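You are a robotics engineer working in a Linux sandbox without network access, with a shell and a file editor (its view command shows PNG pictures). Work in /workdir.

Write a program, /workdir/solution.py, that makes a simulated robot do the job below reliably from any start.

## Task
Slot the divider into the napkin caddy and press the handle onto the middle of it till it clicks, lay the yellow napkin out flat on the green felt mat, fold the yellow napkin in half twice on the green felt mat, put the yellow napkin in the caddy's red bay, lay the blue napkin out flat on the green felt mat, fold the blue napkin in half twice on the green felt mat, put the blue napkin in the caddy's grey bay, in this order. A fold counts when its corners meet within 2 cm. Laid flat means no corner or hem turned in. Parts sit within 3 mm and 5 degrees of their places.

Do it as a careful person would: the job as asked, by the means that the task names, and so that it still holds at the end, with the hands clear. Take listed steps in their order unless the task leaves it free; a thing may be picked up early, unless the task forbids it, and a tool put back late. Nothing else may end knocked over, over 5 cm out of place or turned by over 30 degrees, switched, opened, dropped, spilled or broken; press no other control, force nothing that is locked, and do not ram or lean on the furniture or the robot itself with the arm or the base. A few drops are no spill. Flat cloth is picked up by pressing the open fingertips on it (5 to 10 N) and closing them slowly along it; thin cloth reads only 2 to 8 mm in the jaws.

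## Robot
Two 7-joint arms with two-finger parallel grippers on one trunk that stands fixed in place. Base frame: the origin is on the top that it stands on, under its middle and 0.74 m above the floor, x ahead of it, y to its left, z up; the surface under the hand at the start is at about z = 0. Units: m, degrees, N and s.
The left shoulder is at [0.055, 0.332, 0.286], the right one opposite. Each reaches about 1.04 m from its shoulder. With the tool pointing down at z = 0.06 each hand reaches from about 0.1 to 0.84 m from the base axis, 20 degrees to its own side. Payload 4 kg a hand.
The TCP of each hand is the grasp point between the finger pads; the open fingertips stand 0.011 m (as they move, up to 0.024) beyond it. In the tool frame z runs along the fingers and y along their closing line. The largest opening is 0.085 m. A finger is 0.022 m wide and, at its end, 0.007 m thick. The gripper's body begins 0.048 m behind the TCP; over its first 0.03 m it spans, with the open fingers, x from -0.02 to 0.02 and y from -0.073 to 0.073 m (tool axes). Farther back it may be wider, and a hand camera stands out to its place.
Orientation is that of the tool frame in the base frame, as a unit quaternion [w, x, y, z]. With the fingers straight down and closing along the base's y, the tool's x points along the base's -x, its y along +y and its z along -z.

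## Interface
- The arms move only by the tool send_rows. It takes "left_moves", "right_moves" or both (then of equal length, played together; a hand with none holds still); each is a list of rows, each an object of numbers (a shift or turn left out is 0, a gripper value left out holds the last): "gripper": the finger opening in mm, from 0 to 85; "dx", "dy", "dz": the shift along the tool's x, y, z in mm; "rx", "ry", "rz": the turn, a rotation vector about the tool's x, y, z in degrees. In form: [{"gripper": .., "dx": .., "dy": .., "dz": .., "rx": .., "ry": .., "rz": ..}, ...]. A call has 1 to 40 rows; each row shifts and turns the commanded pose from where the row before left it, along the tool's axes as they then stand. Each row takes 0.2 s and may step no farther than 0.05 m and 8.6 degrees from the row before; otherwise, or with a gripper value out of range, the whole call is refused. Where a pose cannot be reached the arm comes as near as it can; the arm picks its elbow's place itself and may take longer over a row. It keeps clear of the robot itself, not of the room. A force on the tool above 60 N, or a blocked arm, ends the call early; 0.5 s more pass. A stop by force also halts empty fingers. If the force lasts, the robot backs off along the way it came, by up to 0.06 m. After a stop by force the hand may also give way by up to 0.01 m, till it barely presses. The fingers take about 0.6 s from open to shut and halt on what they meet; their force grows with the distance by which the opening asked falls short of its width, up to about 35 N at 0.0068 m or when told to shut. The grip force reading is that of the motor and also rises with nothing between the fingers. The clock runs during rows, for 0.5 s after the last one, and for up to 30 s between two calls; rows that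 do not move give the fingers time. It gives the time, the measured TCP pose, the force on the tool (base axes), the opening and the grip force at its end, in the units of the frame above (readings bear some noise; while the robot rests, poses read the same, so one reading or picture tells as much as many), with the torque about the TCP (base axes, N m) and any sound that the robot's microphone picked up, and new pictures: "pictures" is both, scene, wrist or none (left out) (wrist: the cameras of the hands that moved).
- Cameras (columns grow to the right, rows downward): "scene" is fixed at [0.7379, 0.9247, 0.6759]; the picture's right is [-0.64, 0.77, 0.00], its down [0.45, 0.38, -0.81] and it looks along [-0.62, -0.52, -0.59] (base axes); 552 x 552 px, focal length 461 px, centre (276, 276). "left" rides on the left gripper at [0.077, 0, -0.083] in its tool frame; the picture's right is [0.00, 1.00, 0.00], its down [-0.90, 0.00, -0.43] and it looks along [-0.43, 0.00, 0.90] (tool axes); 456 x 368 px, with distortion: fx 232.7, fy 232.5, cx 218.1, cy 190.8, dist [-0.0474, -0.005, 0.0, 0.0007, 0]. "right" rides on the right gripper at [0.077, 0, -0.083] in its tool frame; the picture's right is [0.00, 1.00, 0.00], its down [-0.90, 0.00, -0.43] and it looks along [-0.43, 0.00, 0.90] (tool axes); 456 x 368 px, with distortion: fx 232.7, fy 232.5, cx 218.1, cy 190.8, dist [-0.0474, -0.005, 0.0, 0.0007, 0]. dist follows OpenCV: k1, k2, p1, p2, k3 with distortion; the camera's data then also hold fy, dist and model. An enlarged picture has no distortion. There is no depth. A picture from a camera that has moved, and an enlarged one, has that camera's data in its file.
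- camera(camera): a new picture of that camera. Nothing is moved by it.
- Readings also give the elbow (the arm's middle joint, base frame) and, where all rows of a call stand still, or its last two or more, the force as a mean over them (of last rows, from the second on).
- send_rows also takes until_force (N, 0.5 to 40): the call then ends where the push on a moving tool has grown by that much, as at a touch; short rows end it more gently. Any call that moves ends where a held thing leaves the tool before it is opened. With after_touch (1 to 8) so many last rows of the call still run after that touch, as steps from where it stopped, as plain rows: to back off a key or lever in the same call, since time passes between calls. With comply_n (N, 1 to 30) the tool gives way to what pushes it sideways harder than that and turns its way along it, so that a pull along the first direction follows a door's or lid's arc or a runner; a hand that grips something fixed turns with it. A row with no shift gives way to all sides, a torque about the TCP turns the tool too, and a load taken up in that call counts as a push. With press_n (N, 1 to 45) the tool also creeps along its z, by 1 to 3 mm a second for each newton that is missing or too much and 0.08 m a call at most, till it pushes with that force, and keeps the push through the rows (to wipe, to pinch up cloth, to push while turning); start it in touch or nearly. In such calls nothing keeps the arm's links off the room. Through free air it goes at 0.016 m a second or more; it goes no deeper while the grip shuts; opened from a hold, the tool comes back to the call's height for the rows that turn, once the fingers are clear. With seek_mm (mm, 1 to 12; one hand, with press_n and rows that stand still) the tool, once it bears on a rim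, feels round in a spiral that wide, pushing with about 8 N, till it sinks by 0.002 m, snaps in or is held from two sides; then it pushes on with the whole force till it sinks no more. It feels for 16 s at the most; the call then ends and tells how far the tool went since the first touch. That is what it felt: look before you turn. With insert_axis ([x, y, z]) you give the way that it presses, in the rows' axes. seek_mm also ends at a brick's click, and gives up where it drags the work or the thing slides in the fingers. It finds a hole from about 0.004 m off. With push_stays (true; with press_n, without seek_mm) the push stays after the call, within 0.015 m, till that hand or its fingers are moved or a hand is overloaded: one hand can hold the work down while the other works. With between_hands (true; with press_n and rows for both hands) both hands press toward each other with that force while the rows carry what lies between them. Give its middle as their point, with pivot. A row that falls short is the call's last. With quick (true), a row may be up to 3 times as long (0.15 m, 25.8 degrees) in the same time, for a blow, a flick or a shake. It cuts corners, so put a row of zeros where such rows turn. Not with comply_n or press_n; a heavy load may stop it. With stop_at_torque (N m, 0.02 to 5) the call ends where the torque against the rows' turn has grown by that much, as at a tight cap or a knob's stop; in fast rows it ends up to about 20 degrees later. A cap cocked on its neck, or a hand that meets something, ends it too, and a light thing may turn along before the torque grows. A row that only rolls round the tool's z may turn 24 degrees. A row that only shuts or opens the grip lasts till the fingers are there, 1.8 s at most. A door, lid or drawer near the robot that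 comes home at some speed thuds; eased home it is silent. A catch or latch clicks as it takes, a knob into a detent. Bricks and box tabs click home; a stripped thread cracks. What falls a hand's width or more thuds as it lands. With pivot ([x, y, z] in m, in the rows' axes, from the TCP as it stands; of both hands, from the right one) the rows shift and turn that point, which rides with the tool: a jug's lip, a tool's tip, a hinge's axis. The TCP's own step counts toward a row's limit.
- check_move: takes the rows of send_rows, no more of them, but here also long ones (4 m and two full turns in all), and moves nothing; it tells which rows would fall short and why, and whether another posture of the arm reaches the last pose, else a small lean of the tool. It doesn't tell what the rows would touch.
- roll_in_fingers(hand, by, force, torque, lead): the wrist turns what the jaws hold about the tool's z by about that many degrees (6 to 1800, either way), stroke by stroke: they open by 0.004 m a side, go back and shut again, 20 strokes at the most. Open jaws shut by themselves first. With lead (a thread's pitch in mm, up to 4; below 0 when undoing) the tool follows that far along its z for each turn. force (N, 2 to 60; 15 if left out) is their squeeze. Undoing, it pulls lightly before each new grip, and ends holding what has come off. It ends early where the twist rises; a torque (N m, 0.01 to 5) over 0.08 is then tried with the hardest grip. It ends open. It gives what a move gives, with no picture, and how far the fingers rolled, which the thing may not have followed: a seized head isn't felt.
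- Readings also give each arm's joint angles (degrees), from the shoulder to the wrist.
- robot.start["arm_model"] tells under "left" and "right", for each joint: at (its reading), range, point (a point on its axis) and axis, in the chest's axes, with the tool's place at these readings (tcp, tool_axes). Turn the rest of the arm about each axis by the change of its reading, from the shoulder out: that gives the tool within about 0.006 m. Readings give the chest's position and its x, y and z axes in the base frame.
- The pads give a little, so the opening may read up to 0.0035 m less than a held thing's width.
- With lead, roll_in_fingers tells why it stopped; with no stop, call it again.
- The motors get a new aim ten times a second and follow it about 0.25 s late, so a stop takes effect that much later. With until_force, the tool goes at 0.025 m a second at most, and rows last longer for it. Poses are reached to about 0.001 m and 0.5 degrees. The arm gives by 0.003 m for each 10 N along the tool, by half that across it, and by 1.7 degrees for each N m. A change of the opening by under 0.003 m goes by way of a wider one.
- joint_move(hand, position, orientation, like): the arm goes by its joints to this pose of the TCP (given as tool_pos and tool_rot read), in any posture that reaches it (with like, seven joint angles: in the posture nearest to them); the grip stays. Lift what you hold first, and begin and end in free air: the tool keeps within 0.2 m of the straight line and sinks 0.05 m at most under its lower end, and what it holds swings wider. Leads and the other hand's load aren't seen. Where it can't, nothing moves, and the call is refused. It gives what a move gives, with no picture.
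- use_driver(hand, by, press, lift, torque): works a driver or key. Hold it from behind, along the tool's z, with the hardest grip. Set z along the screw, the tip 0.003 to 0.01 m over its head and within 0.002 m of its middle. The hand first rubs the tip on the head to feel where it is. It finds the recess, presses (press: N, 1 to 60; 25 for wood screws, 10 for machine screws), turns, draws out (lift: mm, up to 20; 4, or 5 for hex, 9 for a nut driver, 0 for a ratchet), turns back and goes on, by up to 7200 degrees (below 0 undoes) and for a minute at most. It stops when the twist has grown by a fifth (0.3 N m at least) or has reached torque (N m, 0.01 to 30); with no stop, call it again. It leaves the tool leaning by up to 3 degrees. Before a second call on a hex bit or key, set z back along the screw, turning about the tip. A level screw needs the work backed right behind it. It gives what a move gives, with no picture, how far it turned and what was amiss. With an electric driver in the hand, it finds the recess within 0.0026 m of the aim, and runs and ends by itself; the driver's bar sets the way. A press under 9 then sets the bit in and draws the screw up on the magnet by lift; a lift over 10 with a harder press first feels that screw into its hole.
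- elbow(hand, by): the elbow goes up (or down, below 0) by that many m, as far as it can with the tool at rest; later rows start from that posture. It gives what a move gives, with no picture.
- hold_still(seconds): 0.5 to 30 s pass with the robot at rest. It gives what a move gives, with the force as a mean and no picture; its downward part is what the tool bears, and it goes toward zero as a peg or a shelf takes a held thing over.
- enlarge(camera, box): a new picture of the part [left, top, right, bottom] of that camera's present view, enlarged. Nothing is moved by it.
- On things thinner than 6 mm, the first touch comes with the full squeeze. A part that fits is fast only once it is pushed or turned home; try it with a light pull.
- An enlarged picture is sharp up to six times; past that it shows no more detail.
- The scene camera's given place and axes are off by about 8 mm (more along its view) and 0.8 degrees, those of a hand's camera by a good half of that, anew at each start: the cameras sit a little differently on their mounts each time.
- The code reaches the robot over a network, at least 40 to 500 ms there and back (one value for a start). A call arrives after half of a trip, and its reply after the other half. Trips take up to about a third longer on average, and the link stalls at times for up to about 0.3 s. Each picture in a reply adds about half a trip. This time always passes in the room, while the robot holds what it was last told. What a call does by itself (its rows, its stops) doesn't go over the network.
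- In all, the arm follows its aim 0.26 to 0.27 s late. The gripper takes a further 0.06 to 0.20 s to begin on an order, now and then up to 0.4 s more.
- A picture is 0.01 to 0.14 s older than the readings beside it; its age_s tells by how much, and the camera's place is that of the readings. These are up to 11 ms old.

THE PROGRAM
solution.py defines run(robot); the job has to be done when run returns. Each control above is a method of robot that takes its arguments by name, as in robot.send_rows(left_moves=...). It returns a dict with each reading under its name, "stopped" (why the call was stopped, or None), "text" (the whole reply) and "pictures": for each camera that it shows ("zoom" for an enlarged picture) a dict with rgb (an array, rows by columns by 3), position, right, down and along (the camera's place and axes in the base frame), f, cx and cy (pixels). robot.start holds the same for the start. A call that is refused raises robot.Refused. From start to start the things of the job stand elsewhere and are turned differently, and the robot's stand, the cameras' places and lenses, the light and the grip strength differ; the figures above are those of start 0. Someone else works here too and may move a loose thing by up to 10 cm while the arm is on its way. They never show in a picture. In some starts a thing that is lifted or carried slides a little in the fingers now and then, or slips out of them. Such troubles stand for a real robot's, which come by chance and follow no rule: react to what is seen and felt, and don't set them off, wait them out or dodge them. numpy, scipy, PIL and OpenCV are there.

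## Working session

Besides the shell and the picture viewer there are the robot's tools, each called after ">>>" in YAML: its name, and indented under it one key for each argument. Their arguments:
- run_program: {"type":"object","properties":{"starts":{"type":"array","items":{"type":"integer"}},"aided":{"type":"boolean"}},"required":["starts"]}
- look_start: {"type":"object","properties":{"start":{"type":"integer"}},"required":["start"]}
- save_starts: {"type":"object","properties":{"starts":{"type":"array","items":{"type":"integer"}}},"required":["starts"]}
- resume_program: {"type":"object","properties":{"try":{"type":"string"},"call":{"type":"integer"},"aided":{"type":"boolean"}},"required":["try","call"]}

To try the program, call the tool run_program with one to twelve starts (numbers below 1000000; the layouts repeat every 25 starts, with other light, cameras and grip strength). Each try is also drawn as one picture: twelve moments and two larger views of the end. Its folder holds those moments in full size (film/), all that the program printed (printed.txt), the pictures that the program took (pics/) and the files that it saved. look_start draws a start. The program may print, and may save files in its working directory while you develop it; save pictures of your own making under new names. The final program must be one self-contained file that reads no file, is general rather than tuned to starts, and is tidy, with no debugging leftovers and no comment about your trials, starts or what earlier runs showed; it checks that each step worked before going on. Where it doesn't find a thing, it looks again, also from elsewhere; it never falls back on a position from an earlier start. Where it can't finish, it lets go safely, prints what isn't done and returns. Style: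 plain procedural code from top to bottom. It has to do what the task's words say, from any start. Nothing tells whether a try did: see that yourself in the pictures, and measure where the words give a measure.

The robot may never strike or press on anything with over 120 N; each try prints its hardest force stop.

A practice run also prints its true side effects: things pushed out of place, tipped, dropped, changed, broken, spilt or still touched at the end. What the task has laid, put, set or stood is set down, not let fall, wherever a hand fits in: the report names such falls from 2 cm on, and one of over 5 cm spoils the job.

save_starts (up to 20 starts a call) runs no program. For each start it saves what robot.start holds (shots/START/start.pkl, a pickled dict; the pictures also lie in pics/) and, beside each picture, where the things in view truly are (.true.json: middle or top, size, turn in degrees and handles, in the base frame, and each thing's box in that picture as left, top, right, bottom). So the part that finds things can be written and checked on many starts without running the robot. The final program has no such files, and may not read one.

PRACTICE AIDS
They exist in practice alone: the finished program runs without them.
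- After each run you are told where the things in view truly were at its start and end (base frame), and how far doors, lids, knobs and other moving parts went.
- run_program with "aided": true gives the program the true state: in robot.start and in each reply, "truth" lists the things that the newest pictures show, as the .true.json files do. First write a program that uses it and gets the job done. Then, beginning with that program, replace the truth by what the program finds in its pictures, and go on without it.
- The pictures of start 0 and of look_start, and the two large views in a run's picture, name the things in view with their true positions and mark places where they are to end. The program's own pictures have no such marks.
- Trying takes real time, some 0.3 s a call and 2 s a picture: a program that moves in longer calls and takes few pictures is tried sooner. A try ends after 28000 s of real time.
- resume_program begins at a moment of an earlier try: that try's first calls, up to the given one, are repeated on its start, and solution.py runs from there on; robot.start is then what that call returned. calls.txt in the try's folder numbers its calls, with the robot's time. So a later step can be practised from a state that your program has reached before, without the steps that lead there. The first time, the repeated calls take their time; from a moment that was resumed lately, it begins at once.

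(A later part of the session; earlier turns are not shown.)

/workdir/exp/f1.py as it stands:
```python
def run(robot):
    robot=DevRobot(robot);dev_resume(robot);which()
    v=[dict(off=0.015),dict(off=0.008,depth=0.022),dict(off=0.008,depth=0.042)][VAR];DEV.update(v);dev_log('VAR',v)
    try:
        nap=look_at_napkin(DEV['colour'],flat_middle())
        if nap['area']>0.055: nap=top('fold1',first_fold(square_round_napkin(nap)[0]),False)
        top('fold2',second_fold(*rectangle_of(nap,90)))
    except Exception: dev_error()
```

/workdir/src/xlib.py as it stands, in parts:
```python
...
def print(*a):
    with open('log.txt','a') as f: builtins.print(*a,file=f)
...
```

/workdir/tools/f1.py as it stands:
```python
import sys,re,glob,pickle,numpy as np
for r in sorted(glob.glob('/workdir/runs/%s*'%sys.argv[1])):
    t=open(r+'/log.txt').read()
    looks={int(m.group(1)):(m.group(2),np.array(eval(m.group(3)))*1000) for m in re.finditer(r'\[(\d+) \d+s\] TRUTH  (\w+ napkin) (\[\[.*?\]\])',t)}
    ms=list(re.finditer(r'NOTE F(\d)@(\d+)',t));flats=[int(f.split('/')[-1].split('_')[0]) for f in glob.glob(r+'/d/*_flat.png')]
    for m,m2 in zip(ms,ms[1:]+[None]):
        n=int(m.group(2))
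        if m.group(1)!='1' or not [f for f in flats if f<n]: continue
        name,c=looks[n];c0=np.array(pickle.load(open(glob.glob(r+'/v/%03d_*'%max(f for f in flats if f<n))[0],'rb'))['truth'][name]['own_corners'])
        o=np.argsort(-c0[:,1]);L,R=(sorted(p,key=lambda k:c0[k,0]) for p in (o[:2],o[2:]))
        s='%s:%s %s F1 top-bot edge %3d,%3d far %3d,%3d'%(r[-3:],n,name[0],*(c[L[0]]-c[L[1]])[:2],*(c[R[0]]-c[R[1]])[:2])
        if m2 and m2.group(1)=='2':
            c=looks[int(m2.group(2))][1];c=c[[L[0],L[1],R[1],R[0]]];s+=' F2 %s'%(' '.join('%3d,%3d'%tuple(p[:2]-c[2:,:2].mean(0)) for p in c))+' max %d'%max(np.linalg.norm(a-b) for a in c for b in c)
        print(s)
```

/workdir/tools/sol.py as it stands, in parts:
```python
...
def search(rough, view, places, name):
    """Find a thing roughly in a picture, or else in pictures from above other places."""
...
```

```bash
cd /workdir; sed -i 's/        print(s)/        print(s[:48]+" L0=%d R0=%d"%(L[0],R[0])+s[48:])/' tools/f1.py; for r in 068 071 072 073 074 075; do python3 tools/f1.py $r | cut -c1-58 | sed "s/^/$r /; s/F1 top-bot//"; done | awk '{c=($0~/L0=[02]/)?"even":"odd"; print c, $0}' | sort -s -k1,1 | sed 's/:[0-9]* . / /' | paste - - ; grep -h "NOTE \(end\|PU\|ov\)" runs/075_start942/log.txt | tail -n 4;  grep -h "NOTE \(end\|PU\|ov\)" runs/075_start940/log.txt | tail -n 4
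```

```text
even 068 507  edge   0,  8 far   8, -1 F2 L0=2 R0=3	even 068 514  edge   1, 10 far   6,  3 F2 L0=0 R0=1
even 068 520  edge   3,  3 far   9,  1 F2  L0=2 R0=3	even 068 523  edge   8, 13 far   2,  1 F2 L0=0 R0=1
even 071 600  edge  10, 14 far  10, -5 L0=0 R0=3	even 071 603  edge   3, 12 far   5,  0 F2 L0=2 R0=1
even 071 604  edge   5, 17 far   5,  2 F2 L0=2 R0=3	even 071 605  edge  -1,  4 far   6,  1 F2 L0=2 R0=3
even 071 605  edge  14,  6 far  15, -8 L0=0 R0=3	even 071 609  edge   4, 11 far   1,  3 F2 L0=0 R0=1
even 071 611  edge   1, 21 far   2, -1 L0=2 R0=3	even 071 613  edge  16, 12 far   8, -2 L0=2 R0=1
even 071 613  edge   4, 11 far   9,  5 F2 L0=0 R0=1	even 071 618  edge  12, 11 far  10,  2 F2 L0=0 R0=3
even 071 619  edge   3, -7 far   5,  3 F2 L0=2 R0=3	even 071 624  edge   5, 14 far  11, -1 F2 L0=0 R0=1
even 072 616  edge   1,  5 far   3,  3 F2 L0=2 R0=3	even 072 701  edge  13,  9 far   4,  3 F2 L0=2 R0=1
even 072 702  edge   2,  7 far  12,  1 F2 L0=2 R0=3	even 072 703  edge   0, 12 far   6,  2 F2 L0=2 R0=3
even 072 713  edge   2, 14 far   5,  2 F2 L0=2 R0=3	even 072 718  edge   2, 13 far   6,  2 F2 L0=2 R0=3
even 073 806  edge   9, 10 far   6,  0 F2 L0=2 R0=1	even 073 812  edge   3,  8 far  11, -5 F2  L0=2 R0=1
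even 073 814  edge   1,  8 far  12, -6 F2 L0=2 R0=1	even 073 817  edge   5, -2 far  12,  6 F2 L0=2 R0=1
even 073 819  edge   6, 13 far   4,  0 F2 L0=2 R0=1	even 073 820  edge  16,  9 far   5,  1 F2 L0=2 R0=1
even 074 900  edge   4,  9 far   8,  1 F2 L0=0 R0=3	even 074 902  edge   5,  3 far   8,  0 F2 L0=2 R0=3
even 074 905  edge   3,  8 far   8,  1 F2 L0=2 R0=3	even 074 921  edge   8,  0 far  10,  4 F2 L0=2 R0=1
even 074 924  edge   3,  8 far   4,  1 F2 L0=0 R0=1	even 075 929  edge   8,  0 far  12,  2 F2 L0=2 R0=1
even 075 932  edge   9,  1 far   6,  1 F2 L0=2 R0=1	even 075 939  edge   4,  3 far   7,  1 F2 L0=0 R0=1
even 075 945  edge  18,  3 far   9,  0 F2 L0=2 R0=1	odd 068 503  edge   5, 13 far  -2,  1 F2  L0=3 R0=2
odd 068 512  edge  -3,  4 far  -3,  1 F2 L0=3 R0=0	odd 071 600  edge  -8,  8 far  -9, -7 F2 L0=3 R0=0
odd 071 601  edge  11, 12 far   1, -2 L0=3 R0=0	odd 071 603  edge   1,  9 far  -4, -3 F2 L0=3 R0=0
odd 071 603  edge  -8, 11 far  -1,  1 F2 L0=1 R0=2	odd 071 609  edge  -2, 14 far  -5, -1 F2 L0=1 R0=0
odd 071 611  edge  10, 13 far  -5,  3 L0=3 R0=0	odd 071 618  edge   4,  9 far  -3, -4 L0=1 R0=0
odd 071 619  edge  15, 15 far  -3, -1 L0=1 R0=2	odd 071 624  edge  -9,  4 far  -5, -4 F2 L0=1 R0=2
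odd 072 704  edge  -8,  9 far -14, 20 F2 L0=1 R0=2	odd 072 707  edge  -7,  4 far  -2, -1 F2 L0=3 R0=0
odd 072 709  edge   2, 12 far  -4, -7 F2 L0=3 R0=0	odd 073 815  edge  -1,  9 far  -1,  2 F2 L0=3 R0=0
odd 073 822  edge  -3, 16 far  -2, -2 F2 L0=1 R0=2	odd 073 823  edge   4,  9 far   1,  0 F2 L0=1 R0=2
odd 074 903  edge   3,  3 far   5, -2 F2 L0=3 R0=0	odd 074 908  edge  -1, 13 far  -3,  1 F2 L0=1 R0=2
odd 074 909  edge  -7, 74 far -23, 23 L0=3 R0=2	odd 074 911  edge   1, 12 far   2,  2 F2 L0=3 R0=0
odd 075 938  edge   6, 13 far  -4,  3 F2  L0=3 R0=2	odd 075 940  edge  -1,  7 far   0, -2 F2 L0=3 R0=0
odd 075 942  edge  -7,  8 far  -7, -5 F2  L0=3 R0=0	odd 075 944  edge  -2, 15 far  -6, -1 F2 L0=3 R0=0
[171 518s] NOTE ov -7 -3 6 0
[172 518s] NOTE end -21 1 134
[176 525s] NOTE PU 17 ov 10 16 23 18
[177 525s] NOTE end -16 -6 134
[201 552s] NOTE ov 12 18 26 22
[202 552s] NOTE end 12 2 137
[205 556s] NOTE PU 16 ov 12 18 26 22
[206 556s] NOTE end 2 2 137
```

```bash
cd /workdir; cat > /tmp/ov.py <<'E'
import re,glob,numpy as np
for r in sorted(glob.glob('/workdir/runs/07[2345]*')):
    goal=32 if r.split('/')[-1][:3]<'074' else 30;s='';last=None;on=False
    for l in open(r+'/log.txt'):
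        m=re.match(r'\[(\d+) \d+s\] TRUTH \w* (\w+ napkin) (\[\[.*?\]\])',l)
        if m: c=np.array(eval(m.group(3)))*1000
        m=re.search(r'NOTE (PU \d+ )?ov (.*)',l)
        if m: ov=np.array(m.group(2).split(),float);on=True;pu=bool(m.group(1))
        m=re.search(r'NOTE end (\S+)',l)
        if m and on:
            a=np.hypot(ov,np.minimum(c[:,2]-2,0))*np.sign(ov+.1);s+='%s%3d:%3d/%3d'%(' |' if pu else '',goal-10*(not pu)+int(m.group(1)),a.min(),a.max());on=False
        m=re.search(r'NOTE (F2@\d+|BAY) (\d+)',l)
        if m and len(s)<60 and 'BA' not in s: s+=' %s %s '%(m.group(1)[:2],m.group(2))
    if '|' in s: print(r[-3:],s)
E
python3 /tmp/ov.py
```

```text
616  F2 21  10:  4/ 14 34: 25/ 34 | 36: 26/ 35 BA 13 
701  F2 22  24:  6/ 19 34: 13/ 26 | 35: 13/ 26 BA 21 
702  F2 8  14:  6/ 15 36: 25/ 33 | 36: 25/ 33 BA 9 
703  F2 18  14:  5/ 19 34: 22/ 35 | 35: 22/ 35 BA 19 
704  F2 32  25: 18/ 26 37: 27/ 36 | 38: 27/ 36 BA 25 
707  F2 11  24: 16/ 24 34: 28/ 37 | 34: 27/ 37 BA 11 
709  F2 13  20: 16/ 26 35: 28/ 37 | 36: 28/ 37 BA 16 
713  F2 21  16:  7/ 20 33: 21/ 34 | 33: 21/ 33 BA 59 
718  F2 17  18:  1/ 13 37: 15/ 27 | 39: 16/ 28 BA 18 
806  F2 15  10: -1/ 17 34: 24/ 43 | 35: 24/ 44 BA 26 
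812  F2 13  23: 18/ 26 30: 24/ 34 | 32: 24/ 34 BA 13 
814  F2 14   9:  1/ 18 27: 21/ 41 32: 32/ 53 | 31: 31/ 53 BA 52 
815  F2 11  24: 16/ 21 33: 26/ 32 | 34: 26/ 32 BA 10 
817  F2 25  28: 10/ 32 | 32: 10/ 32 BA 26 
819  F2 18  22: 14/ 23 34: 24/ 33 | 36: 24/ 34 BA 14 
820  F2 14  19: -1/ 10 37: 12/ 23 | 37: 12/ 23 BA 13 
822  F2 16  18: 13/ 22 36: 33/ 41 | 37: 32/ 40 BA 19 
900  F2 18  18:  4/ 21 | 37: 18/ 36 BA 19 
902  F2 18   6:  0/ 13 | 27: 18/ 32 BA 12 
903  F2 12  26: 17/ 24 | 27: 17/ 24 BA 15 
905  F2 12   6: -3/  8 | 27: 15/ 26 BA 15 
908  F2 27  14:  2/ 17 | 36: 20/ 35 BA 38 
911  F2 25  19:  6/ 21 | 34: 21/ 36 BA 27 
921  F2 27  25:  2/ 26 | 34:  8/ 32 BA 26 
924  F2 13   5: -1/  5 | 25: 18/ 24 BA 13 
929  F2 15  17:  5/ 24 | 30: 20/ 38 BA 20 
932  F2 11  19:  6/ 21 | 31: 15/ 31 BA 20 
938  F2 15  21: 16/ 22 | 32: 29/ 36 BA 22 
940  F2 9  32: 20/ 27 | 32: 20/ 27 BA 12 
942  F2 12  -1: -7/  6 | 14: 10/ 23 BA 149 
944  F2 15  25: 12/ 21 | 32: 18/ 27 BA 13 
945  F2 17  17:  3/ 19 | 39: 17/ 34 BA 22 
```

```bash
cd /workdir; cat > /tmp/st.py <<'E'
import re,glob,numpy as np,sys
def resid(c):
    best=None
    for k in range(4):
        e=c[(k+1)%4]+c[(k+3)%4]-c[(k+2)%4];s=sum(abs(np.linalg.norm(c[(k+j)%4]-c[(k+2)%4])-275) for j in(1,3))
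        if best is None or s<best[0]: best=(s,k,np.linalg.norm((c[k]-e)[:2]),c[k][2],''.join('+-'[int(v<0)] for v in (c[k]-c.mean(0))[:2]))
    return '%d%s:%dz%d'%(best[1],best[4],best[2],best[3])
for r in sorted(glob.glob('/workdir/runs/06[789]*')+glob.glob('/workdir/runs/07*')):
    out=[];n=0;c=None
    for l in open(r+'/log.txt'):
        m=re.match(r'\[(\d+) \d+s\] TRUTH \w* (\w+ napkin) (\[\[.*?\]\])',l)
        if m: c=np.array(eval(m.group(3)))*1000
        m=re.search(r'\[(\d+) .*share (\S+) gap (\S+)',l)
        if m and c is not None:
            g=float(m.group(3))*1000
            if float(m.group(2))>0.9: out.append('g%d'%g+('(%s)'%resid(c) if 13<g<20 else ''));n+=(14<g<19)and float(m.group(2))>.955
            if glob.glob(r+'/d/%03d_stroke.png'%int(m.group(1))): out.append('K')
        if 'choice' in l and out and out[-1]!='P': out.append('P')
        if 'NOTE F1' in l: out.append('F1')
    if n>=2: print(r.split('/')[-1][:3],r[-3:],' '.join(out))
E
python3 /tmp/st.py; ls runs/075_start931/d runs/075_start937/d | tr '\n' ' '
```

```text
067 507 g13(2++:5z14) g13(2++:15z10) g5 F1 P g27 g20 g20 K g15(1--:17z4) g15(1--:16z4) P g15(2+-:25z21) g16(1--:15z4) K g14(1--:15z4) g15(1--:16z4) P
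067 520 g19(3--:20z4) g20 K g18(3--:22z4) g17(3--:20z4) P g18(1++:8z1) g6 F1 P g13(3-+:17z14)
071 604 g21 g7 F1 P g18(0+-:36z12) g15(0+-:28z18) K g14(0+-:23z16) g17(0+-:34z11) g16(0+-:29z16) P g18(3++:28z4) g21 g18(0+-:22z17) K g18(0+-:22z17) g17(0+-:30z12) g19(0+-:24z18) P g19(0+-:33z19) g16(0+-:29z18) g25 K g22 g12
071 611 g8 g5 F1 P g17(1-+:30z4) g19(1-+:31z4) K g17(1-+:28z4) g18(1-+:31z4) g17(1-+:29z4) P g21 g17(1-+:25z4) g18(1-+:28z4) K g17(1-+:26z4) g17(1-+:31z4) g16(1-+:28z4) P g17(2-+:14z5) g9 g7 F1 P
071 613 g22 g15(3++:8z23) g14(0+-:10z1) K g8 g6 F1 P g20 g9 g8 g9 g8 g8 F1 P g17(1--:23z17) g11
072 704 g18(3+-:6z1) g19(1-+:29z4) g17(1-+:26z4) K g15(1-+:23z4) g15(1-+:23z4) g16(1-+:25z4) g16(1-+:28z4) P g22 g8 F1
072 707 g23 g18(3-+:22z4) K g14(3-+:22z4) g15(3-+:19z4) g16(3-+:23z4) g14(3-+:19z4) P g21 g6 F1
073 808 g39 g19(3-+:24z4) g16(3-+:23z4) K g15(3-+:19z4) g18(3-+:24z4) g16(3-+:20z4) P g18(3-+:12z4) g17(3-+:17z4) g17(3-+:19z4) K g16(3-+:20z4) g17(3-+:22z4) g17(3-+:21z4) g16(3-+:20z4) P
075 931 g17(3--:19z4) g17(3--:19z4) K g16(3--:20z4) g16(3--:20z4) g17(3--:17z4) g16(3--:20z4) P g18(3--:7z4) g16(3--:21z4) g17(3--:20z4) K
075 937 g24 g17(3-+:21z4) K g15(3-+:24z4) g17(3-+:29z4) g16(3-+:24z4) P g22 g17(3-+:27z4) g18(3-+:24z4) K g16(3-+:24z4) g18(3-+:26z4) g16(3-+:24z4) P
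runs/075_start931/d: 031_pick.png 043_pick.png 050_hang.png 056_pick.png 063_hang.png 069_slide.png 077_slide.png 086_stroke.png 094_slide.png 102_slide.png 110_slide.png 118_pick.png 125_hang.png 131_slide.png 139_slide.png 147_stroke.png  runs/075_start937/d: 031_pick.png 044_pick.png 051_hang.png 057_pick.png 064_hang.png 070_slide.png 078_slide.png 087_stroke.png 095_slide.png 103_slide.png 111_pick.png 118_hang.png 124_slide.png 132_slide.png 140_stroke.png 148_slide.png 156_slide.png 164_pick.png 171_hang.png 
```

```bash
cd /workdir && cat src/70_fold.py
```

```text
# ---------------------------------------------------------------- folding

# How a napkin that hangs by its middle line is laid down: the fingertips' way from where its hems end up, and their height.
FOLDING_ARC = [(-0.06, 0.125), (0, 0.107), (0.05, 0.082), (0.09, 0.045), (0.116, 0.014), (0.14, 0.014), (0.14, 0.07)]
# How a folded napkin is drawn into its bay and left: the fingertips' way from the bay's middle, their height, and the fingers' pitch.
STOWING_ARC = [(-0.125, 0.2, 0), (-0.125, 0.13, 0), (-0.05, 0.1, 10), (0.014, 0.055, 20), (0.029, 0.018, 20), (0.036, 0.05, 12), (0.036, 0.12, 0)]
# How far a folded napkin has to jut out over the table's edge for a finger to get under it, and how far that finger keeps from the edge.
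OVERHANG, CLAMP_GAP = 0.027, 0.004
# A folded napkin is carried this far off its middle, toward its four loose corners, so that they flop over less.
OFF_MIDDLE = 0.008


def planned(*request):
    cost, ways = fit_ways(*request)
    dev_log("plan", sys._getframe(1).f_code.co_name, cost, *[np.round(np.array(w)[[0, -1], 3:]).astype(int).tolist() for w in (ways or {}).values()])  # DEV
    if cost > 100:
        raise Setback("the napkin or its place is out of reach")
    return ways


def rectangle_of(napkin, course):
    """The middle, heading and half sizes (along and across that heading) of the rectangle that fits the outline."""
    line = napkin["outline"][::2]
    middle, _, angle = cv2.minAreaRect((line * 1000).astype(np.float32))
    middle, course = np.array(middle) / 1000, course + wrap(angle - course, 90)

    def misses(x):
        return (np.abs((line - x[:2]) @ turn("z", 500 * x[2])[:2, :2]) - x[3:]).max(1)

    half = np.abs((line - middle) @ turn("z", course)[:2, :2]).max(0)
    x = least_squares(misses, np.r_[middle, course / 500, half], loss="soft_l1", f_scale=0.002).x
    return x[:2], 500 * x[2], x[3:]


def lies_folded(napkin, folds, course):
    """Whether the napkin is folded so many times, edge on edge. Its loose corners lie ahead and to the left, looking along course."""
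    middle, course, half = rectangle_of(napkin, course)
    axes = turn("z", course)[:2, :2].T
    corners = middle + (half * [[1, 1], [-1, 1], [-1, -1], [1, -1]]) @ axes
    gap = np.linalg.norm(np.linspace(corners, np.roll(corners, -1, 0), 12).reshape(-1, 1, 2) - napkin["outline"], axis=2).min(1).max()
    if folds == 1:
        dev_log("NOTE", "rect", *(2000 * half).round().astype(int), "g%d" % (1000 * gap))  # DEV
        return gap < 0.016 and np.all(np.abs(2 * half - (SIDE - 0.004, SIDE / 2 - 0.005)) < (0.012, 0.0065))
    # The stripes tell how far the top layer's corner lies back from those under it.
    insets = np.arange(0.022, 0.07, CELL)
    paleness = value_at(napkin, "paleness", corners[0] - np.stack(np.meshgrid(insets, insets), -1) @ axes)
    back = np.hypot(*[insets[ndimage.gaussian_filter1d(paleness.mean(axis), 2).argmax()] - FIRST_STRIPE for axis in (0, 1)])
    dev_log("NOTE", "rect", *(2000 * half).round().astype(int), "g%d" % (1000 * gap), "b%d" % (1000 * back))  # DEV
    return gap < 0.0092 and back < 0.0175 and np.abs(2 * half - SIDE / 2 + 0.001).max() < 0.0065


def first_fold(square):
    """Lift the flat napkin by its middle line and lay it down doubled, so that one end juts out over the table's edge."""
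    middle, line = square.mean(0), 90 + wrap(heading(square[1] - square[0]), 90)
    hem = np.array([STATE["front"] + OVERHANG - 0.003 - SIDE / 2, STATE["mat"][0][1] - 0.032])
    places = [(middle, z, line, 0) for z in (MAT_TOP, 0.07, 0.15)] + [((middle + hem) / 2 + (0, 0.025), 0.155, 45, 12)]
    places += [(hem - (0, ahead), z, 0, np.interp(ahead, (0, 0.1), (25, 0))) for ahead, z in FOLDING_ARC]
    wanted = {hand: [stance(xy + sign * (SIDE / 2 - (0.021 if i else 0.019)) * toward(yaw), z, yaw, (0, lean))
                     for i, (xy, z, yaw, lean) in enumerate(places)] for hand, sign in zip(HANDS, (1, -1))}
    ways = planned(wanted, [(0, 15, 0), (5, 15, 10)] + [(10, 20, 20)] * 5 + [(8, 20, 15), (5, 20, 10), (8, 20, 10), (8, 20, 15)])
    pinch(ways, 50)
    move(stages(ways, 1, 5), step=0.02, settle=4)
    check_hold(HANDS)
    move(stages(ways, 5, -2), step=0.015)
    check_hold(HANDS)
    let_go(stages(ways, -2))
    return hem - (0, 0.066)


def by_lower_tip(xy, z, pitch, mm):
    """The stance of a hand that is pitched toward -x and open by so many mm, with its lower fingertip at a given place."""
    lower = stance(xy, z, 90, (-pitch, 0))
    return drawn_back(lower - np.r_[pose_of(lower)[1][:, 1], 0, 0, 0] * mm / 2000, -0.013 * (mm / 85) ** 2)


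def lift_from_edge(y, lift, flips=(0, 180)):
    """Reach under the part that juts out, so as to take all its layers as they lie, and lift it through these places (x, z, pitch)."""
    wanted = [by_lower_tip((STATE["front"] + x, y), z, pitch, mm) for x, z, pitch, mm in (
        (0.055, 0.05, 40, 80), (0.05, -0.04, 45, 80), (CLAMP_GAP, -0.04, 50, 80), (CLAMP_GAP, 0.005, 50, 80), (CLAMP_GAP, 0.007, 45, 0))]
    wanted += [by_lower_tip((x, y), z, pitch, 0) for x, z, pitch in lift]
    ways = planned({"left": wanted}, [(0, 0, 0)] * 5 + [(0, 5, 5)] * len(lift), flips)
    travel({"left": ways["left"][0], "right": REST["right"]}, grip=80, settle=0)
    move(stages(ways, 1, 4), step=0.012)
    move(stages(ways, 4, 5), step=0.005, grip=(80, 0), settle=3)
    dev_log("NOTE", "W", opening("left")); dev_snap("shut", [STATE["front"], y, 0], 0.09)  # DEV
    check_hold(ways)
    move(stages(ways, 5), step=0.018, settle=4)
    check_hold(ways)


def front_end(colour, expected):
    """The middle of the napkin's end that lies toward the table's edge, as the scene camera sees it past the hand."""
    napkin = napkin_in(close_up("scene", square_round(expected - (0.03, 0), 0.11, 0)), colour, expected, 0.15, MAT_TOP + 0.003,
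                       square_round(expected - (0.03, 0), 0.095, 0))
    dev_napkin("half", napkin, colour, tips=[]); dev_truth(colour + " napkin", "HALF")  # DEV
    if napkin is not None:
        line = napkin["outline"]
        x = np.percentile(line[np.abs(line[:, 1] - expected[1]) < 0.05, 0], 80)
        sides = line[np.abs(line[:, 0] - x + 0.025) < 0.01, 1]
        seen = np.array([x, (sides.max(initial=-1) + sides.min(initial=1)) / 2])
        dev_log("NOTE", "end", *(1000 * (seen - expected)).astype(int), int(1000 * np.ptp(sides)))  # DEV
        if np.linalg.norm(seen - expected) < 0.035:
            return seen
    return expected


def second_fold(colour, napkin):
    """Lift the doubled napkin by the end that juts out, lay its other half on the mat, and bring the held end back over it."""
    def ways_along(arc, slacks):
        return planned({"left": [by_lower_tip(end - (back, 0), *rest) for back, *rest in arc]}, slacks, [180 * (present("left")[3] < 0)])

    middle, _, half = rectangle_of(napkin, 0)
    end, front = np.array([STATE["mat"][0][0] + 0.163, middle[1]]), STATE["front"]
    depth = middle[0] - half[0] + SIDE + 0.003 - front - CLAMP_GAP
    hang = SIDE - depth
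    dev_log("NOTE", "depth", int(1000 * depth))  # DEV
    lift_from_edge(middle[1], [(front + 0.02, 0.06, 45), (end[0] + 0.04, 0.16, 20), (end[0] + 0.036, hang + 0.012, 0)])
    dev_snap("strip", present("left")[:3] - 0.12 * UP, 0.16)  # DEV
    arc = [(-0.036, hang, 0, 0), (0.024, hang - 0.012, 5, 0), (0.074, hang - 0.03, 12, 0), (0.164, hang - 0.118, 25, 0)]
    move(ways_along(arc, [(0, 5, 5)] * 4), step=0.015)
    end = front_end(colour, end) + (-0.005, 0.002)
    arc = [(0.145, 0.1, 25, 0), (0.085, 0.085, 30, 0), (depth + 0.012, 0.04, 40, 0), (depth, 0.016, 45, 0),
           (depth, 0.016, 45, 24), (-0.02, 0.015, 45, 24), (-0.03, 0.06, 45, 24)]
    ways = ways_along(arc, [(0, 5, 5)] * 3 + [(0, 0, 0)] * 4)
    move(stages(ways, 0, 4), step=0.015)
    check_hold(ways)
    move(stages(ways, 4, 5), step=0.005, grip=(0, 24))
    move(stages(ways, 5), step=0.015, settle=0)
    return end - (0.066, 0)


# ---------------------------------------------------------------- stowing

def push_to_edge(colour, napkin):
    """Push the folded napkin by its fold till its open end juts out over the table's edge. Gives the middle of that end."""
    middle, course, half = rectangle_of(napkin, 0)
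    goal = np.array([STATE["front"] + OVERHANG + 0.003, middle[1]])
    start, end = middle - (half[0] + 0.01) * toward(course), goal - (2 * half[0], 0)
    stops = ((start, MAT_TOP, course), (start, 0.06, course), (end, MAT_TOP, 0))
    way = planned({"left": [stance(xy, z, yaw, -20 * toward(yaw)) for xy, z, yaw in stops]}, [(0, 5, 0)] * 3)["left"]
    touch_down({"left": way}, 70, 4)
    move({"left": [present("left", way[0][3]) + way[2] - way[0]]}, step=0.007, press_n=4)
    dev_log("NOTE", "ov", *dev_overhang(colour))  # DEV
    short = (goal - front_end(colour, goal - (0.01, 0)))[0]
    if short > 0.004:
        shift(["left"], (min(short, 0.018), 0, 0), step=0.005, press_n=4)
    dev_snap("pushed", np.r_[STATE["front"] - 0.03, middle[1], 0.0], 0.1)  # DEV
    move({"left": [present("left") + np.r_[-back, 0, up, 0, 0, 0] for back, up in ((0.005, 0.003), (0.03, 0.006), (0.03, 0.06))]}, step=0.015)
    dev_log("NOTE", "PU", dev_pairs(colour)[-1], "ov", *dev_overhang(colour))  # DEV
    return front_end(colour, goal)


def bay_of(colour):
    """The middle of a napkin's bay, and the way along the divider that leads away from the robot."""
    middle, axes = STATE["caddy"]
    return middle[:2] + (1 if colour == "yellow" else -1) * BAY_MIDDLE * axes[:2, 0], np.sign(axes[1, 1]) * axes[:2, 1]


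def plan_stowing(colour, flips):
    bay, out = bay_of(colour)
    yaw = heading(out) + 90
    return planned({"left": [stance(bay + s * out + OFF_MIDDLE * toward(yaw), z, yaw, -pitch * out) for s, z, pitch in STOWING_ARC]},
                   [(5, 10, 16)] * 3 + [(0, 6, 10)] * 4, flips)


def stow(colour, napkin):
    """Lift the folded napkin by its open end, draw it in over the caddy's rim and lay it on the bay's floor, the same side up."""
    above = plan_stowing(colour, (0, 180))["left"][0]
    flips = [180 * (abs(wrap(above[3])) < 90)]
    lift = [(STATE["front"] - back, z, pitch) for back, z, pitch in ((0.015, 0.05, 40), (0.06, 0.1, 15), (0.09, 0.13, 0), (0.1, 0.19, 0))]
    lift_from_edge(push_to_edge(colour, napkin)[1] + OFF_MIDDLE, lift, flips)
    travel({"left": above}, step=0.025, settle=4)
    dev_snap("hang", present("left")[:3] - 0.07 * UP, 0.13); dev_log("NOTE", "H", dev_pairs(colour)[-1], opening("left")); dev_mark("hang")  # DEV
    check_hold(["left"])
    refind_caddy([close_up("scene", corners_of(STATE["caddy"], CADDY_HALF + 0.03)), snapshot("left")])
    ways = plan_stowing(colour, flips)
    move(stages(ways, 0, -2), step=0.015)
    dev_snap("laid", np.r_[bay_of(colour)[0], 0.02], 0.12); dev_log("NOTE", "L", dev_pairs(colour)[-1])  # DEV
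    check_hold(ways)
    let_go(stages(ways, -2))


def look_into_bay(colour):
    """What lies of the napkin on its bay's floor, or None."""
    bay = bay_of(colour)[0]
    floor = corners_of((np.r_[bay, FLOOR], STATE["caddy"][1]), np.array([BAY_HALF - 0.002, BAY_HALF - 0.002, 0]))
    look_down("left", bay, 0.32)
    return napkin_in(close_up("left", square_round(bay, 0.1, FLOOR)), colour, bay, 0.2, FLOOR + 0.004, floor)


def fetch_back(napkin):
    """Take a napkin that lies untidily in its bay out again. Gives its middle and the way it trails."""
    cost, act = min((plan_trail("left", {"grasp": napkin["middle"], "inward": toward(yaw)}) for yaw in (0, -90, 180)), key=lambda plan: plan[0])
    if cost > 100:
        raise Setback("the napkin in the bay is out of reach")
    return act()
```

```bash
cd /workdir && cat exp/r3.py; echo ------; cat exp/r2.py; echo ------; cat exp/all.py; echo -----; cat exp/common.py; echo ----; cat src/80_run.py; cat tools/b.sh
```

```text
def second_fold(colour, napkin):
    def ways_along(arc, slacks, yaws=None):
        w=[by_lower_tip(end - (back, 0), *rest) for back, *rest in arc]
        for s,y in zip(w,yaws or []): s[3]+=y
        return planned({"left": w}, slacks, [180 * (present("left")[3] < 0)])
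    middle, _, half = rectangle_of(napkin, 0)
    end, front = np.array([STATE["mat"][0][0] + 0.163, middle[1]]), STATE["front"]
    depth = middle[0] - half[0] + SIDE + 0.003 - front - CLAMP_GAP
    hang = SIDE - depth;e=end[0]-front
    c=np.array(DEV['truth'][colour+' napkin']['own_corners']);R=sorted(np.argsort(c[:,0])[:2],key=lambda k:DEV['flatc'][k,0])
    lift_from_edge(middle[1], [(front + 0.02, 0.06, 45), (front + 0.02, 0.16, 30)])
    def comb(d,p=0): return [(e-0.03,hang+0.025,min(p,27),0),(e-0.035,hang-d,p,0),(e+0.03,hang-d-0.002,max(p,8),0),(e+0.11,hang-max(d+0.01,0.06+0.55*d),max(p,18),0),(0.164,hang-0.118,max(p,25),0)]
    V={'A':([(-0.036,hang+0.02,0,0),(-0.036, hang, 0, 0), (0.024, hang - 0.012, 5, 0), (0.074, hang - 0.03, 12, 0), (0.164, hang - 0.118, 25, 0)],None),
       'B':(comb(0.05),None),'C':(comb(0.11),None),'D':(comb(0.06),[0,20,20,10]),'E':(comb(0.06),[0,-20,-20,-10]),'F':(comb(0.06,33),None)}
    order=list('ABCDEF');order=order[VAR%6:]+order[:VAR%6]
    for k in order+order[::-1][1:]+order[-1:]+['Z']:
        if k!='Z' and STATE['reply']['t']>545: continue
        arc,yaws=V.get(k,V['B']);ways=ways_along(arc,[(0,5,5)]*5,yaws)
        move(stages(ways,0,1),step=0.025,settle=4)
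        move(stages(ways,1,3),step=0.015,settle=0)
        if k==order[0]: dev_snap("strip", present("left")[:3] - 0.12 * UP, 0.16)
        move(stages(ways,3),step=0.015);check_hold(ways)
        seen=front_end(colour,end);c=1000*np.array(DEV['truth'][colour+' napkin']['own_corners']);dev_log('LAY',k,*(c[R[0]]-c[R[1]])[:2].round().astype(int),*(c[R].mean(0)[:2]-1000*end).round().astype(int))
    end = seen + (-0.005, 0.002)
    arc = [(0.145, 0.1, 25, 0), (0.085, 0.085, 30, 0), (depth + 0.012, 0.04, 40, 0), (depth, 0.016, 45, 0),
           (depth, 0.016, 45, 24), (-0.02, 0.015, 45, 24), (-0.03, 0.06, 45, 24)]
    ways = ways_along(arc, [(0, 5, 5)] * 3 + [(0, 0, 0)] * 4)
    move(stages(ways, 0, 4), step=0.015)
    check_hold(ways)
    move(stages(ways, 4, 5), step=0.005, grip=(0, 24))
    move(stages(ways, 5), step=0.015, settle=0)
    return end - (0.066, 0)
ff=first_fold
def first_fold(square):
    DEV['flatc']=np.array(DEV['truth'][DEV['colour']+' napkin']['own_corners']);return ff(square)
def run(robot):
    robot=DevRobot(robot);DEV['until']=440;begin(robot)
    try:
        succeeds(survey);t=DEV['truth']['caddy handle'];c=t['centre'];g=bay_of('blue')[0]
        try:
            w=fit_ways({'left':[stance(c,z,t['yaw']) for z in (0.12,0.01,0.12)]+[stance(g,z,t['yaw']) for z in (0.12,0.052,0.13)]},[(0,10,0)]*6)[1]
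            travel({'left':w['left'][0]},grip=45,settle=0);move(stages(w,1,2),step=0.025);set_grip(['left'],0);move(stages(w,2,5));let_go(stages(w,5),45)
        except Exception: dev_error();clear_hands()
        STATE['fitted']=2;note_caddy(STATE['caddy'])
        for colour in NAPKINS: fold_and_stow(colour);DEV['until']-=150*(STATE['reply']['t']>300)
    except Exception: dev_error()
------
def run(robot):
    robot=DevRobot(robot);DEV['until']=440;begin(robot)
    try:
        succeeds(survey);t=DEV['truth']['caddy handle'];c=t['centre'];g=bay_of('blue')[0]
        try:
            w=fit_ways({'left':[stance(c,z,t['yaw']) for z in (0.12,0.01,0.12)]+[stance(g,z,t['yaw']) for z in (0.12,0.052,0.13)]},[(0,10,0)]*6)[1]
            travel({'left':w['left'][0]},grip=45,settle=0);move(stages(w,1,2),step=0.025);set_grip(['left'],0);move(stages(w,2,5));let_go(stages(w,5),45)
        except Exception: dev_error();clear_hands()
        STATE['fitted']=2;note_caddy(STATE['caddy'])
        for colour in NAPKINS: fold_and_stow(colour);DEV['until']-=150*(STATE['reply']['t']>300)
    except Exception: dev_error()
------
seen_folded=lies_folded
def lies_folded(napkin,folds):
    seen_folded(napkin,folds);c=np.array(DEV['truth'][DEV['colour']+' napkin']['own_corners']);p=sorted(np.linalg.norm(c[i]-c[j]) for i in range(4) for j in range(i))
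    return p[-1]<0.028 if folds==2 else p[1]<0.02 and p[2]>0.22 and napkin['outline'][:,0].max()>STATE['front']+0.01
def run(robot):
    robot=DevRobot(robot);DEV['until']=950
    try: job(robot)
    except Exception: dev_error()
-----
def top(tag,near=None,side=True):
    colour=DEV['colour']
    nap=look_at_napkin(colour,STATE['mat'][0][:2] if near is None else near);dev_napkin(tag,nap,colour,tips=[])
    if side: dev_snap('side',np.r_[nap['middle'],0.0],0.05+0.3*np.ptp(nap['outline'],axis=0).max())
    c=np.array(dev_truth(colour+' napkin',tag)['own_corners']);dev_log('PAIRS',sorted(int(1000*np.linalg.norm(c[i]-c[j])) for i in range(4) for j in range(i)),*rectangle_of(nap,0));dev_mark(tag)
    return nap
def which():
    snapshot('scene');DEV['colour']=min(NAPKINS,key=lambda c:np.linalg.norm(DEV['truth'].get(c+' napkin',{'centre':[9,9,9]})['centre']-STATE['mat'][0]))
def dump_yellow():
    snapshot('scene');c=DEV['truth']['yellow napkin']['centre'];to=STATE['caddy'][0][:2]+(0.03,0.06)
    ways=fit_ways({'left':[stance(c,z,0) for z in (0.003,0.1,0.32)]+[stance((0.36,0.5),0.34,0),stance(to,0.34,0),stance(to,0.14,0)]},[(40,20,0)]+[(40,20,20)]*5)[1]
    pinch(ways,70,8);move(stages(ways,1));set_grip(['left'],85)
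----
# ---------------------------------------------------------------- the job

def clear_hands():
    """Set down over the table what the hands hold, let go of it, lift them, and untwist an arm that has strayed from its posture."""
    holding = [hand for hand in HANDS if STATE["grip"][hand] == 0 and opening(hand) > 0.0005]
    back = max([0] + [present(hand)[0] - STATE["mat"][0][0] - 0.1 for hand in holding if present(hand)[2] > 0.05])
    if back > 0 and STATE["fitted"] == 2:
        play({hand: track_through([present(hand), present(hand) - [back, 0, 0, 0, 0, 0]]) for hand in HANDS}, step=0.02)
    if holding:
        play({hand: track_through([present(hand), at_height(present(hand), min(0.015, present(hand)[2]))]) for hand in holding},
             step=0.005, until_force=6)
    for hand in HANDS:
        if STATE["grip"][hand] == 0:
            set_grip([hand], min(85, 1000 * opening(hand) + 25))
    play({hand: track_through([present(hand), at_height(present(hand), max(0.16, present(hand)[2]))]) for hand in HANDS}, step=0.02)
    for hand, sign in zip(HANDS, (-1, 1)):
        angles, (pos, rot) = STATE["reply"][hand + "_joint angles"], pose_of(REST[hand])
        if angles[1] < -5 or abs(angles[2]) > 75:
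            like = np.insert(joints_at(hand, (pos, rot)), 2, 0) * [sign, 1, sign, 1, sign, 1, sign]
            STATE["reply"] = STATE["robot"].joint_move(hand=hand, position=pos.tolist(), like=like.tolist(),
                                                       orientation=np.roll(Rotation.from_matrix(rot).as_quat(), 1).tolist())
            STATE["aim"][hand] = measured(hand)


def attempt(step, *arguments):
    """What a step gives, or None if it meets a setback; then the hands let go."""
    try:
        return step(*arguments)
    except (Setback, STATE["robot"].Refused) as setback:
        dev_error()  # DEV
        print("Setback:", setback)
    for _ in range(3):
        try:
            clear_hands()
            break
        except (Setback, STATE["robot"].Refused) as setback:
            dev_error()  # DEV
            print("Setback while letting go:", setback)
    return None


def succeeds(step, *arguments):
    """Try a step a few times, each time from a new look."""
    return any(attempt(lambda: step(*arguments) or True) for _ in range(5))


def advance(colour, memory):
    """Look at a napkin and do what comes next for it. Gives True once it lies folded in its bay."""
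    DEV["colour"] = colour  # DEV
    if memory["stage"] == 3:
        napkin = look_into_bay(colour)
        dev_bay(colour, napkin)  # DEV
        if napkin is not None and lies_folded(napkin, 2, 90):
            return True
        memory["near"], memory["trailed"] = (None, None) if napkin is None else fetch_back(napkin)
        memory.update(stage=2, slides=0)
    near, memory["near"] = memory["near"], None
    napkin = look_at_napkin(colour, near)
    memory["near"] = napkin["middle"]
    dev_look(colour, napkin, memory)  # DEV
    if memory["stage"] >= 2 and lies_folded(napkin, 2, 0):
        memory["stage"] = 3
        stow(colour, napkin)
    elif memory["stage"] >= 1 and lies_folded(napkin, 1, 0) and napkin["outline"][:, 0].max() > STATE["front"] + 0.01:
        memory["stage"] = 2
        memory["near"] = second_fold(colour, napkin)
    else:
        memory["stage"] = 0
        square = flatten_once(napkin, memory)
        if square is not None:
            memory["stage"] = 1
            memory["near"] = first_fold(square)
    return False


def fold_and_stow(colour):
    memory = {"stage": 0, "near": None, "trailed": None, "tried": [], "slides": 0, "lifts": 0}
    memory = STATE.setdefault("memory " + colour, memory)  # DEV
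    return any(attempt(advance, colour, memory) for _ in range(80))


def run(robot):
    begin(robot)
    steps = [("find the mat and the caddy", succeeds, survey), ("slot in the divider", succeeds, slot_divider),
             ("press on the handle", succeeds, press_handle)]
    steps += [(f"lay out, fold and stow the {colour} napkin", fold_and_stow, colour) for colour in NAPKINS]
    for i, (_, do, what) in enumerate(steps):
        if not do(what):
            print("Not done:", "; ".join(name for name, _, _ in steps[i:]))
            break
        dev_mark("step%d" % i)  # DEV
    else:
        print("The caddy is assembled and both napkins lie folded in their bays.")
    attempt(travel, REST)


cd /workdir; (echo "import glob; VAR=max(int(f.split('/')[-1][:3]) for f in glob.glob('/workdir/runs/*') if glob.glob(f+'/film.png'))-$(ls runs | tail -n 1 | cut -c1-3 | sed 's/^0*//')"; cat exp/common.py exp/$1.py) > /tmp/main.py; python3 tools/build.py dev /tmp/main.py; rm -f view/a.png; date +%T
```

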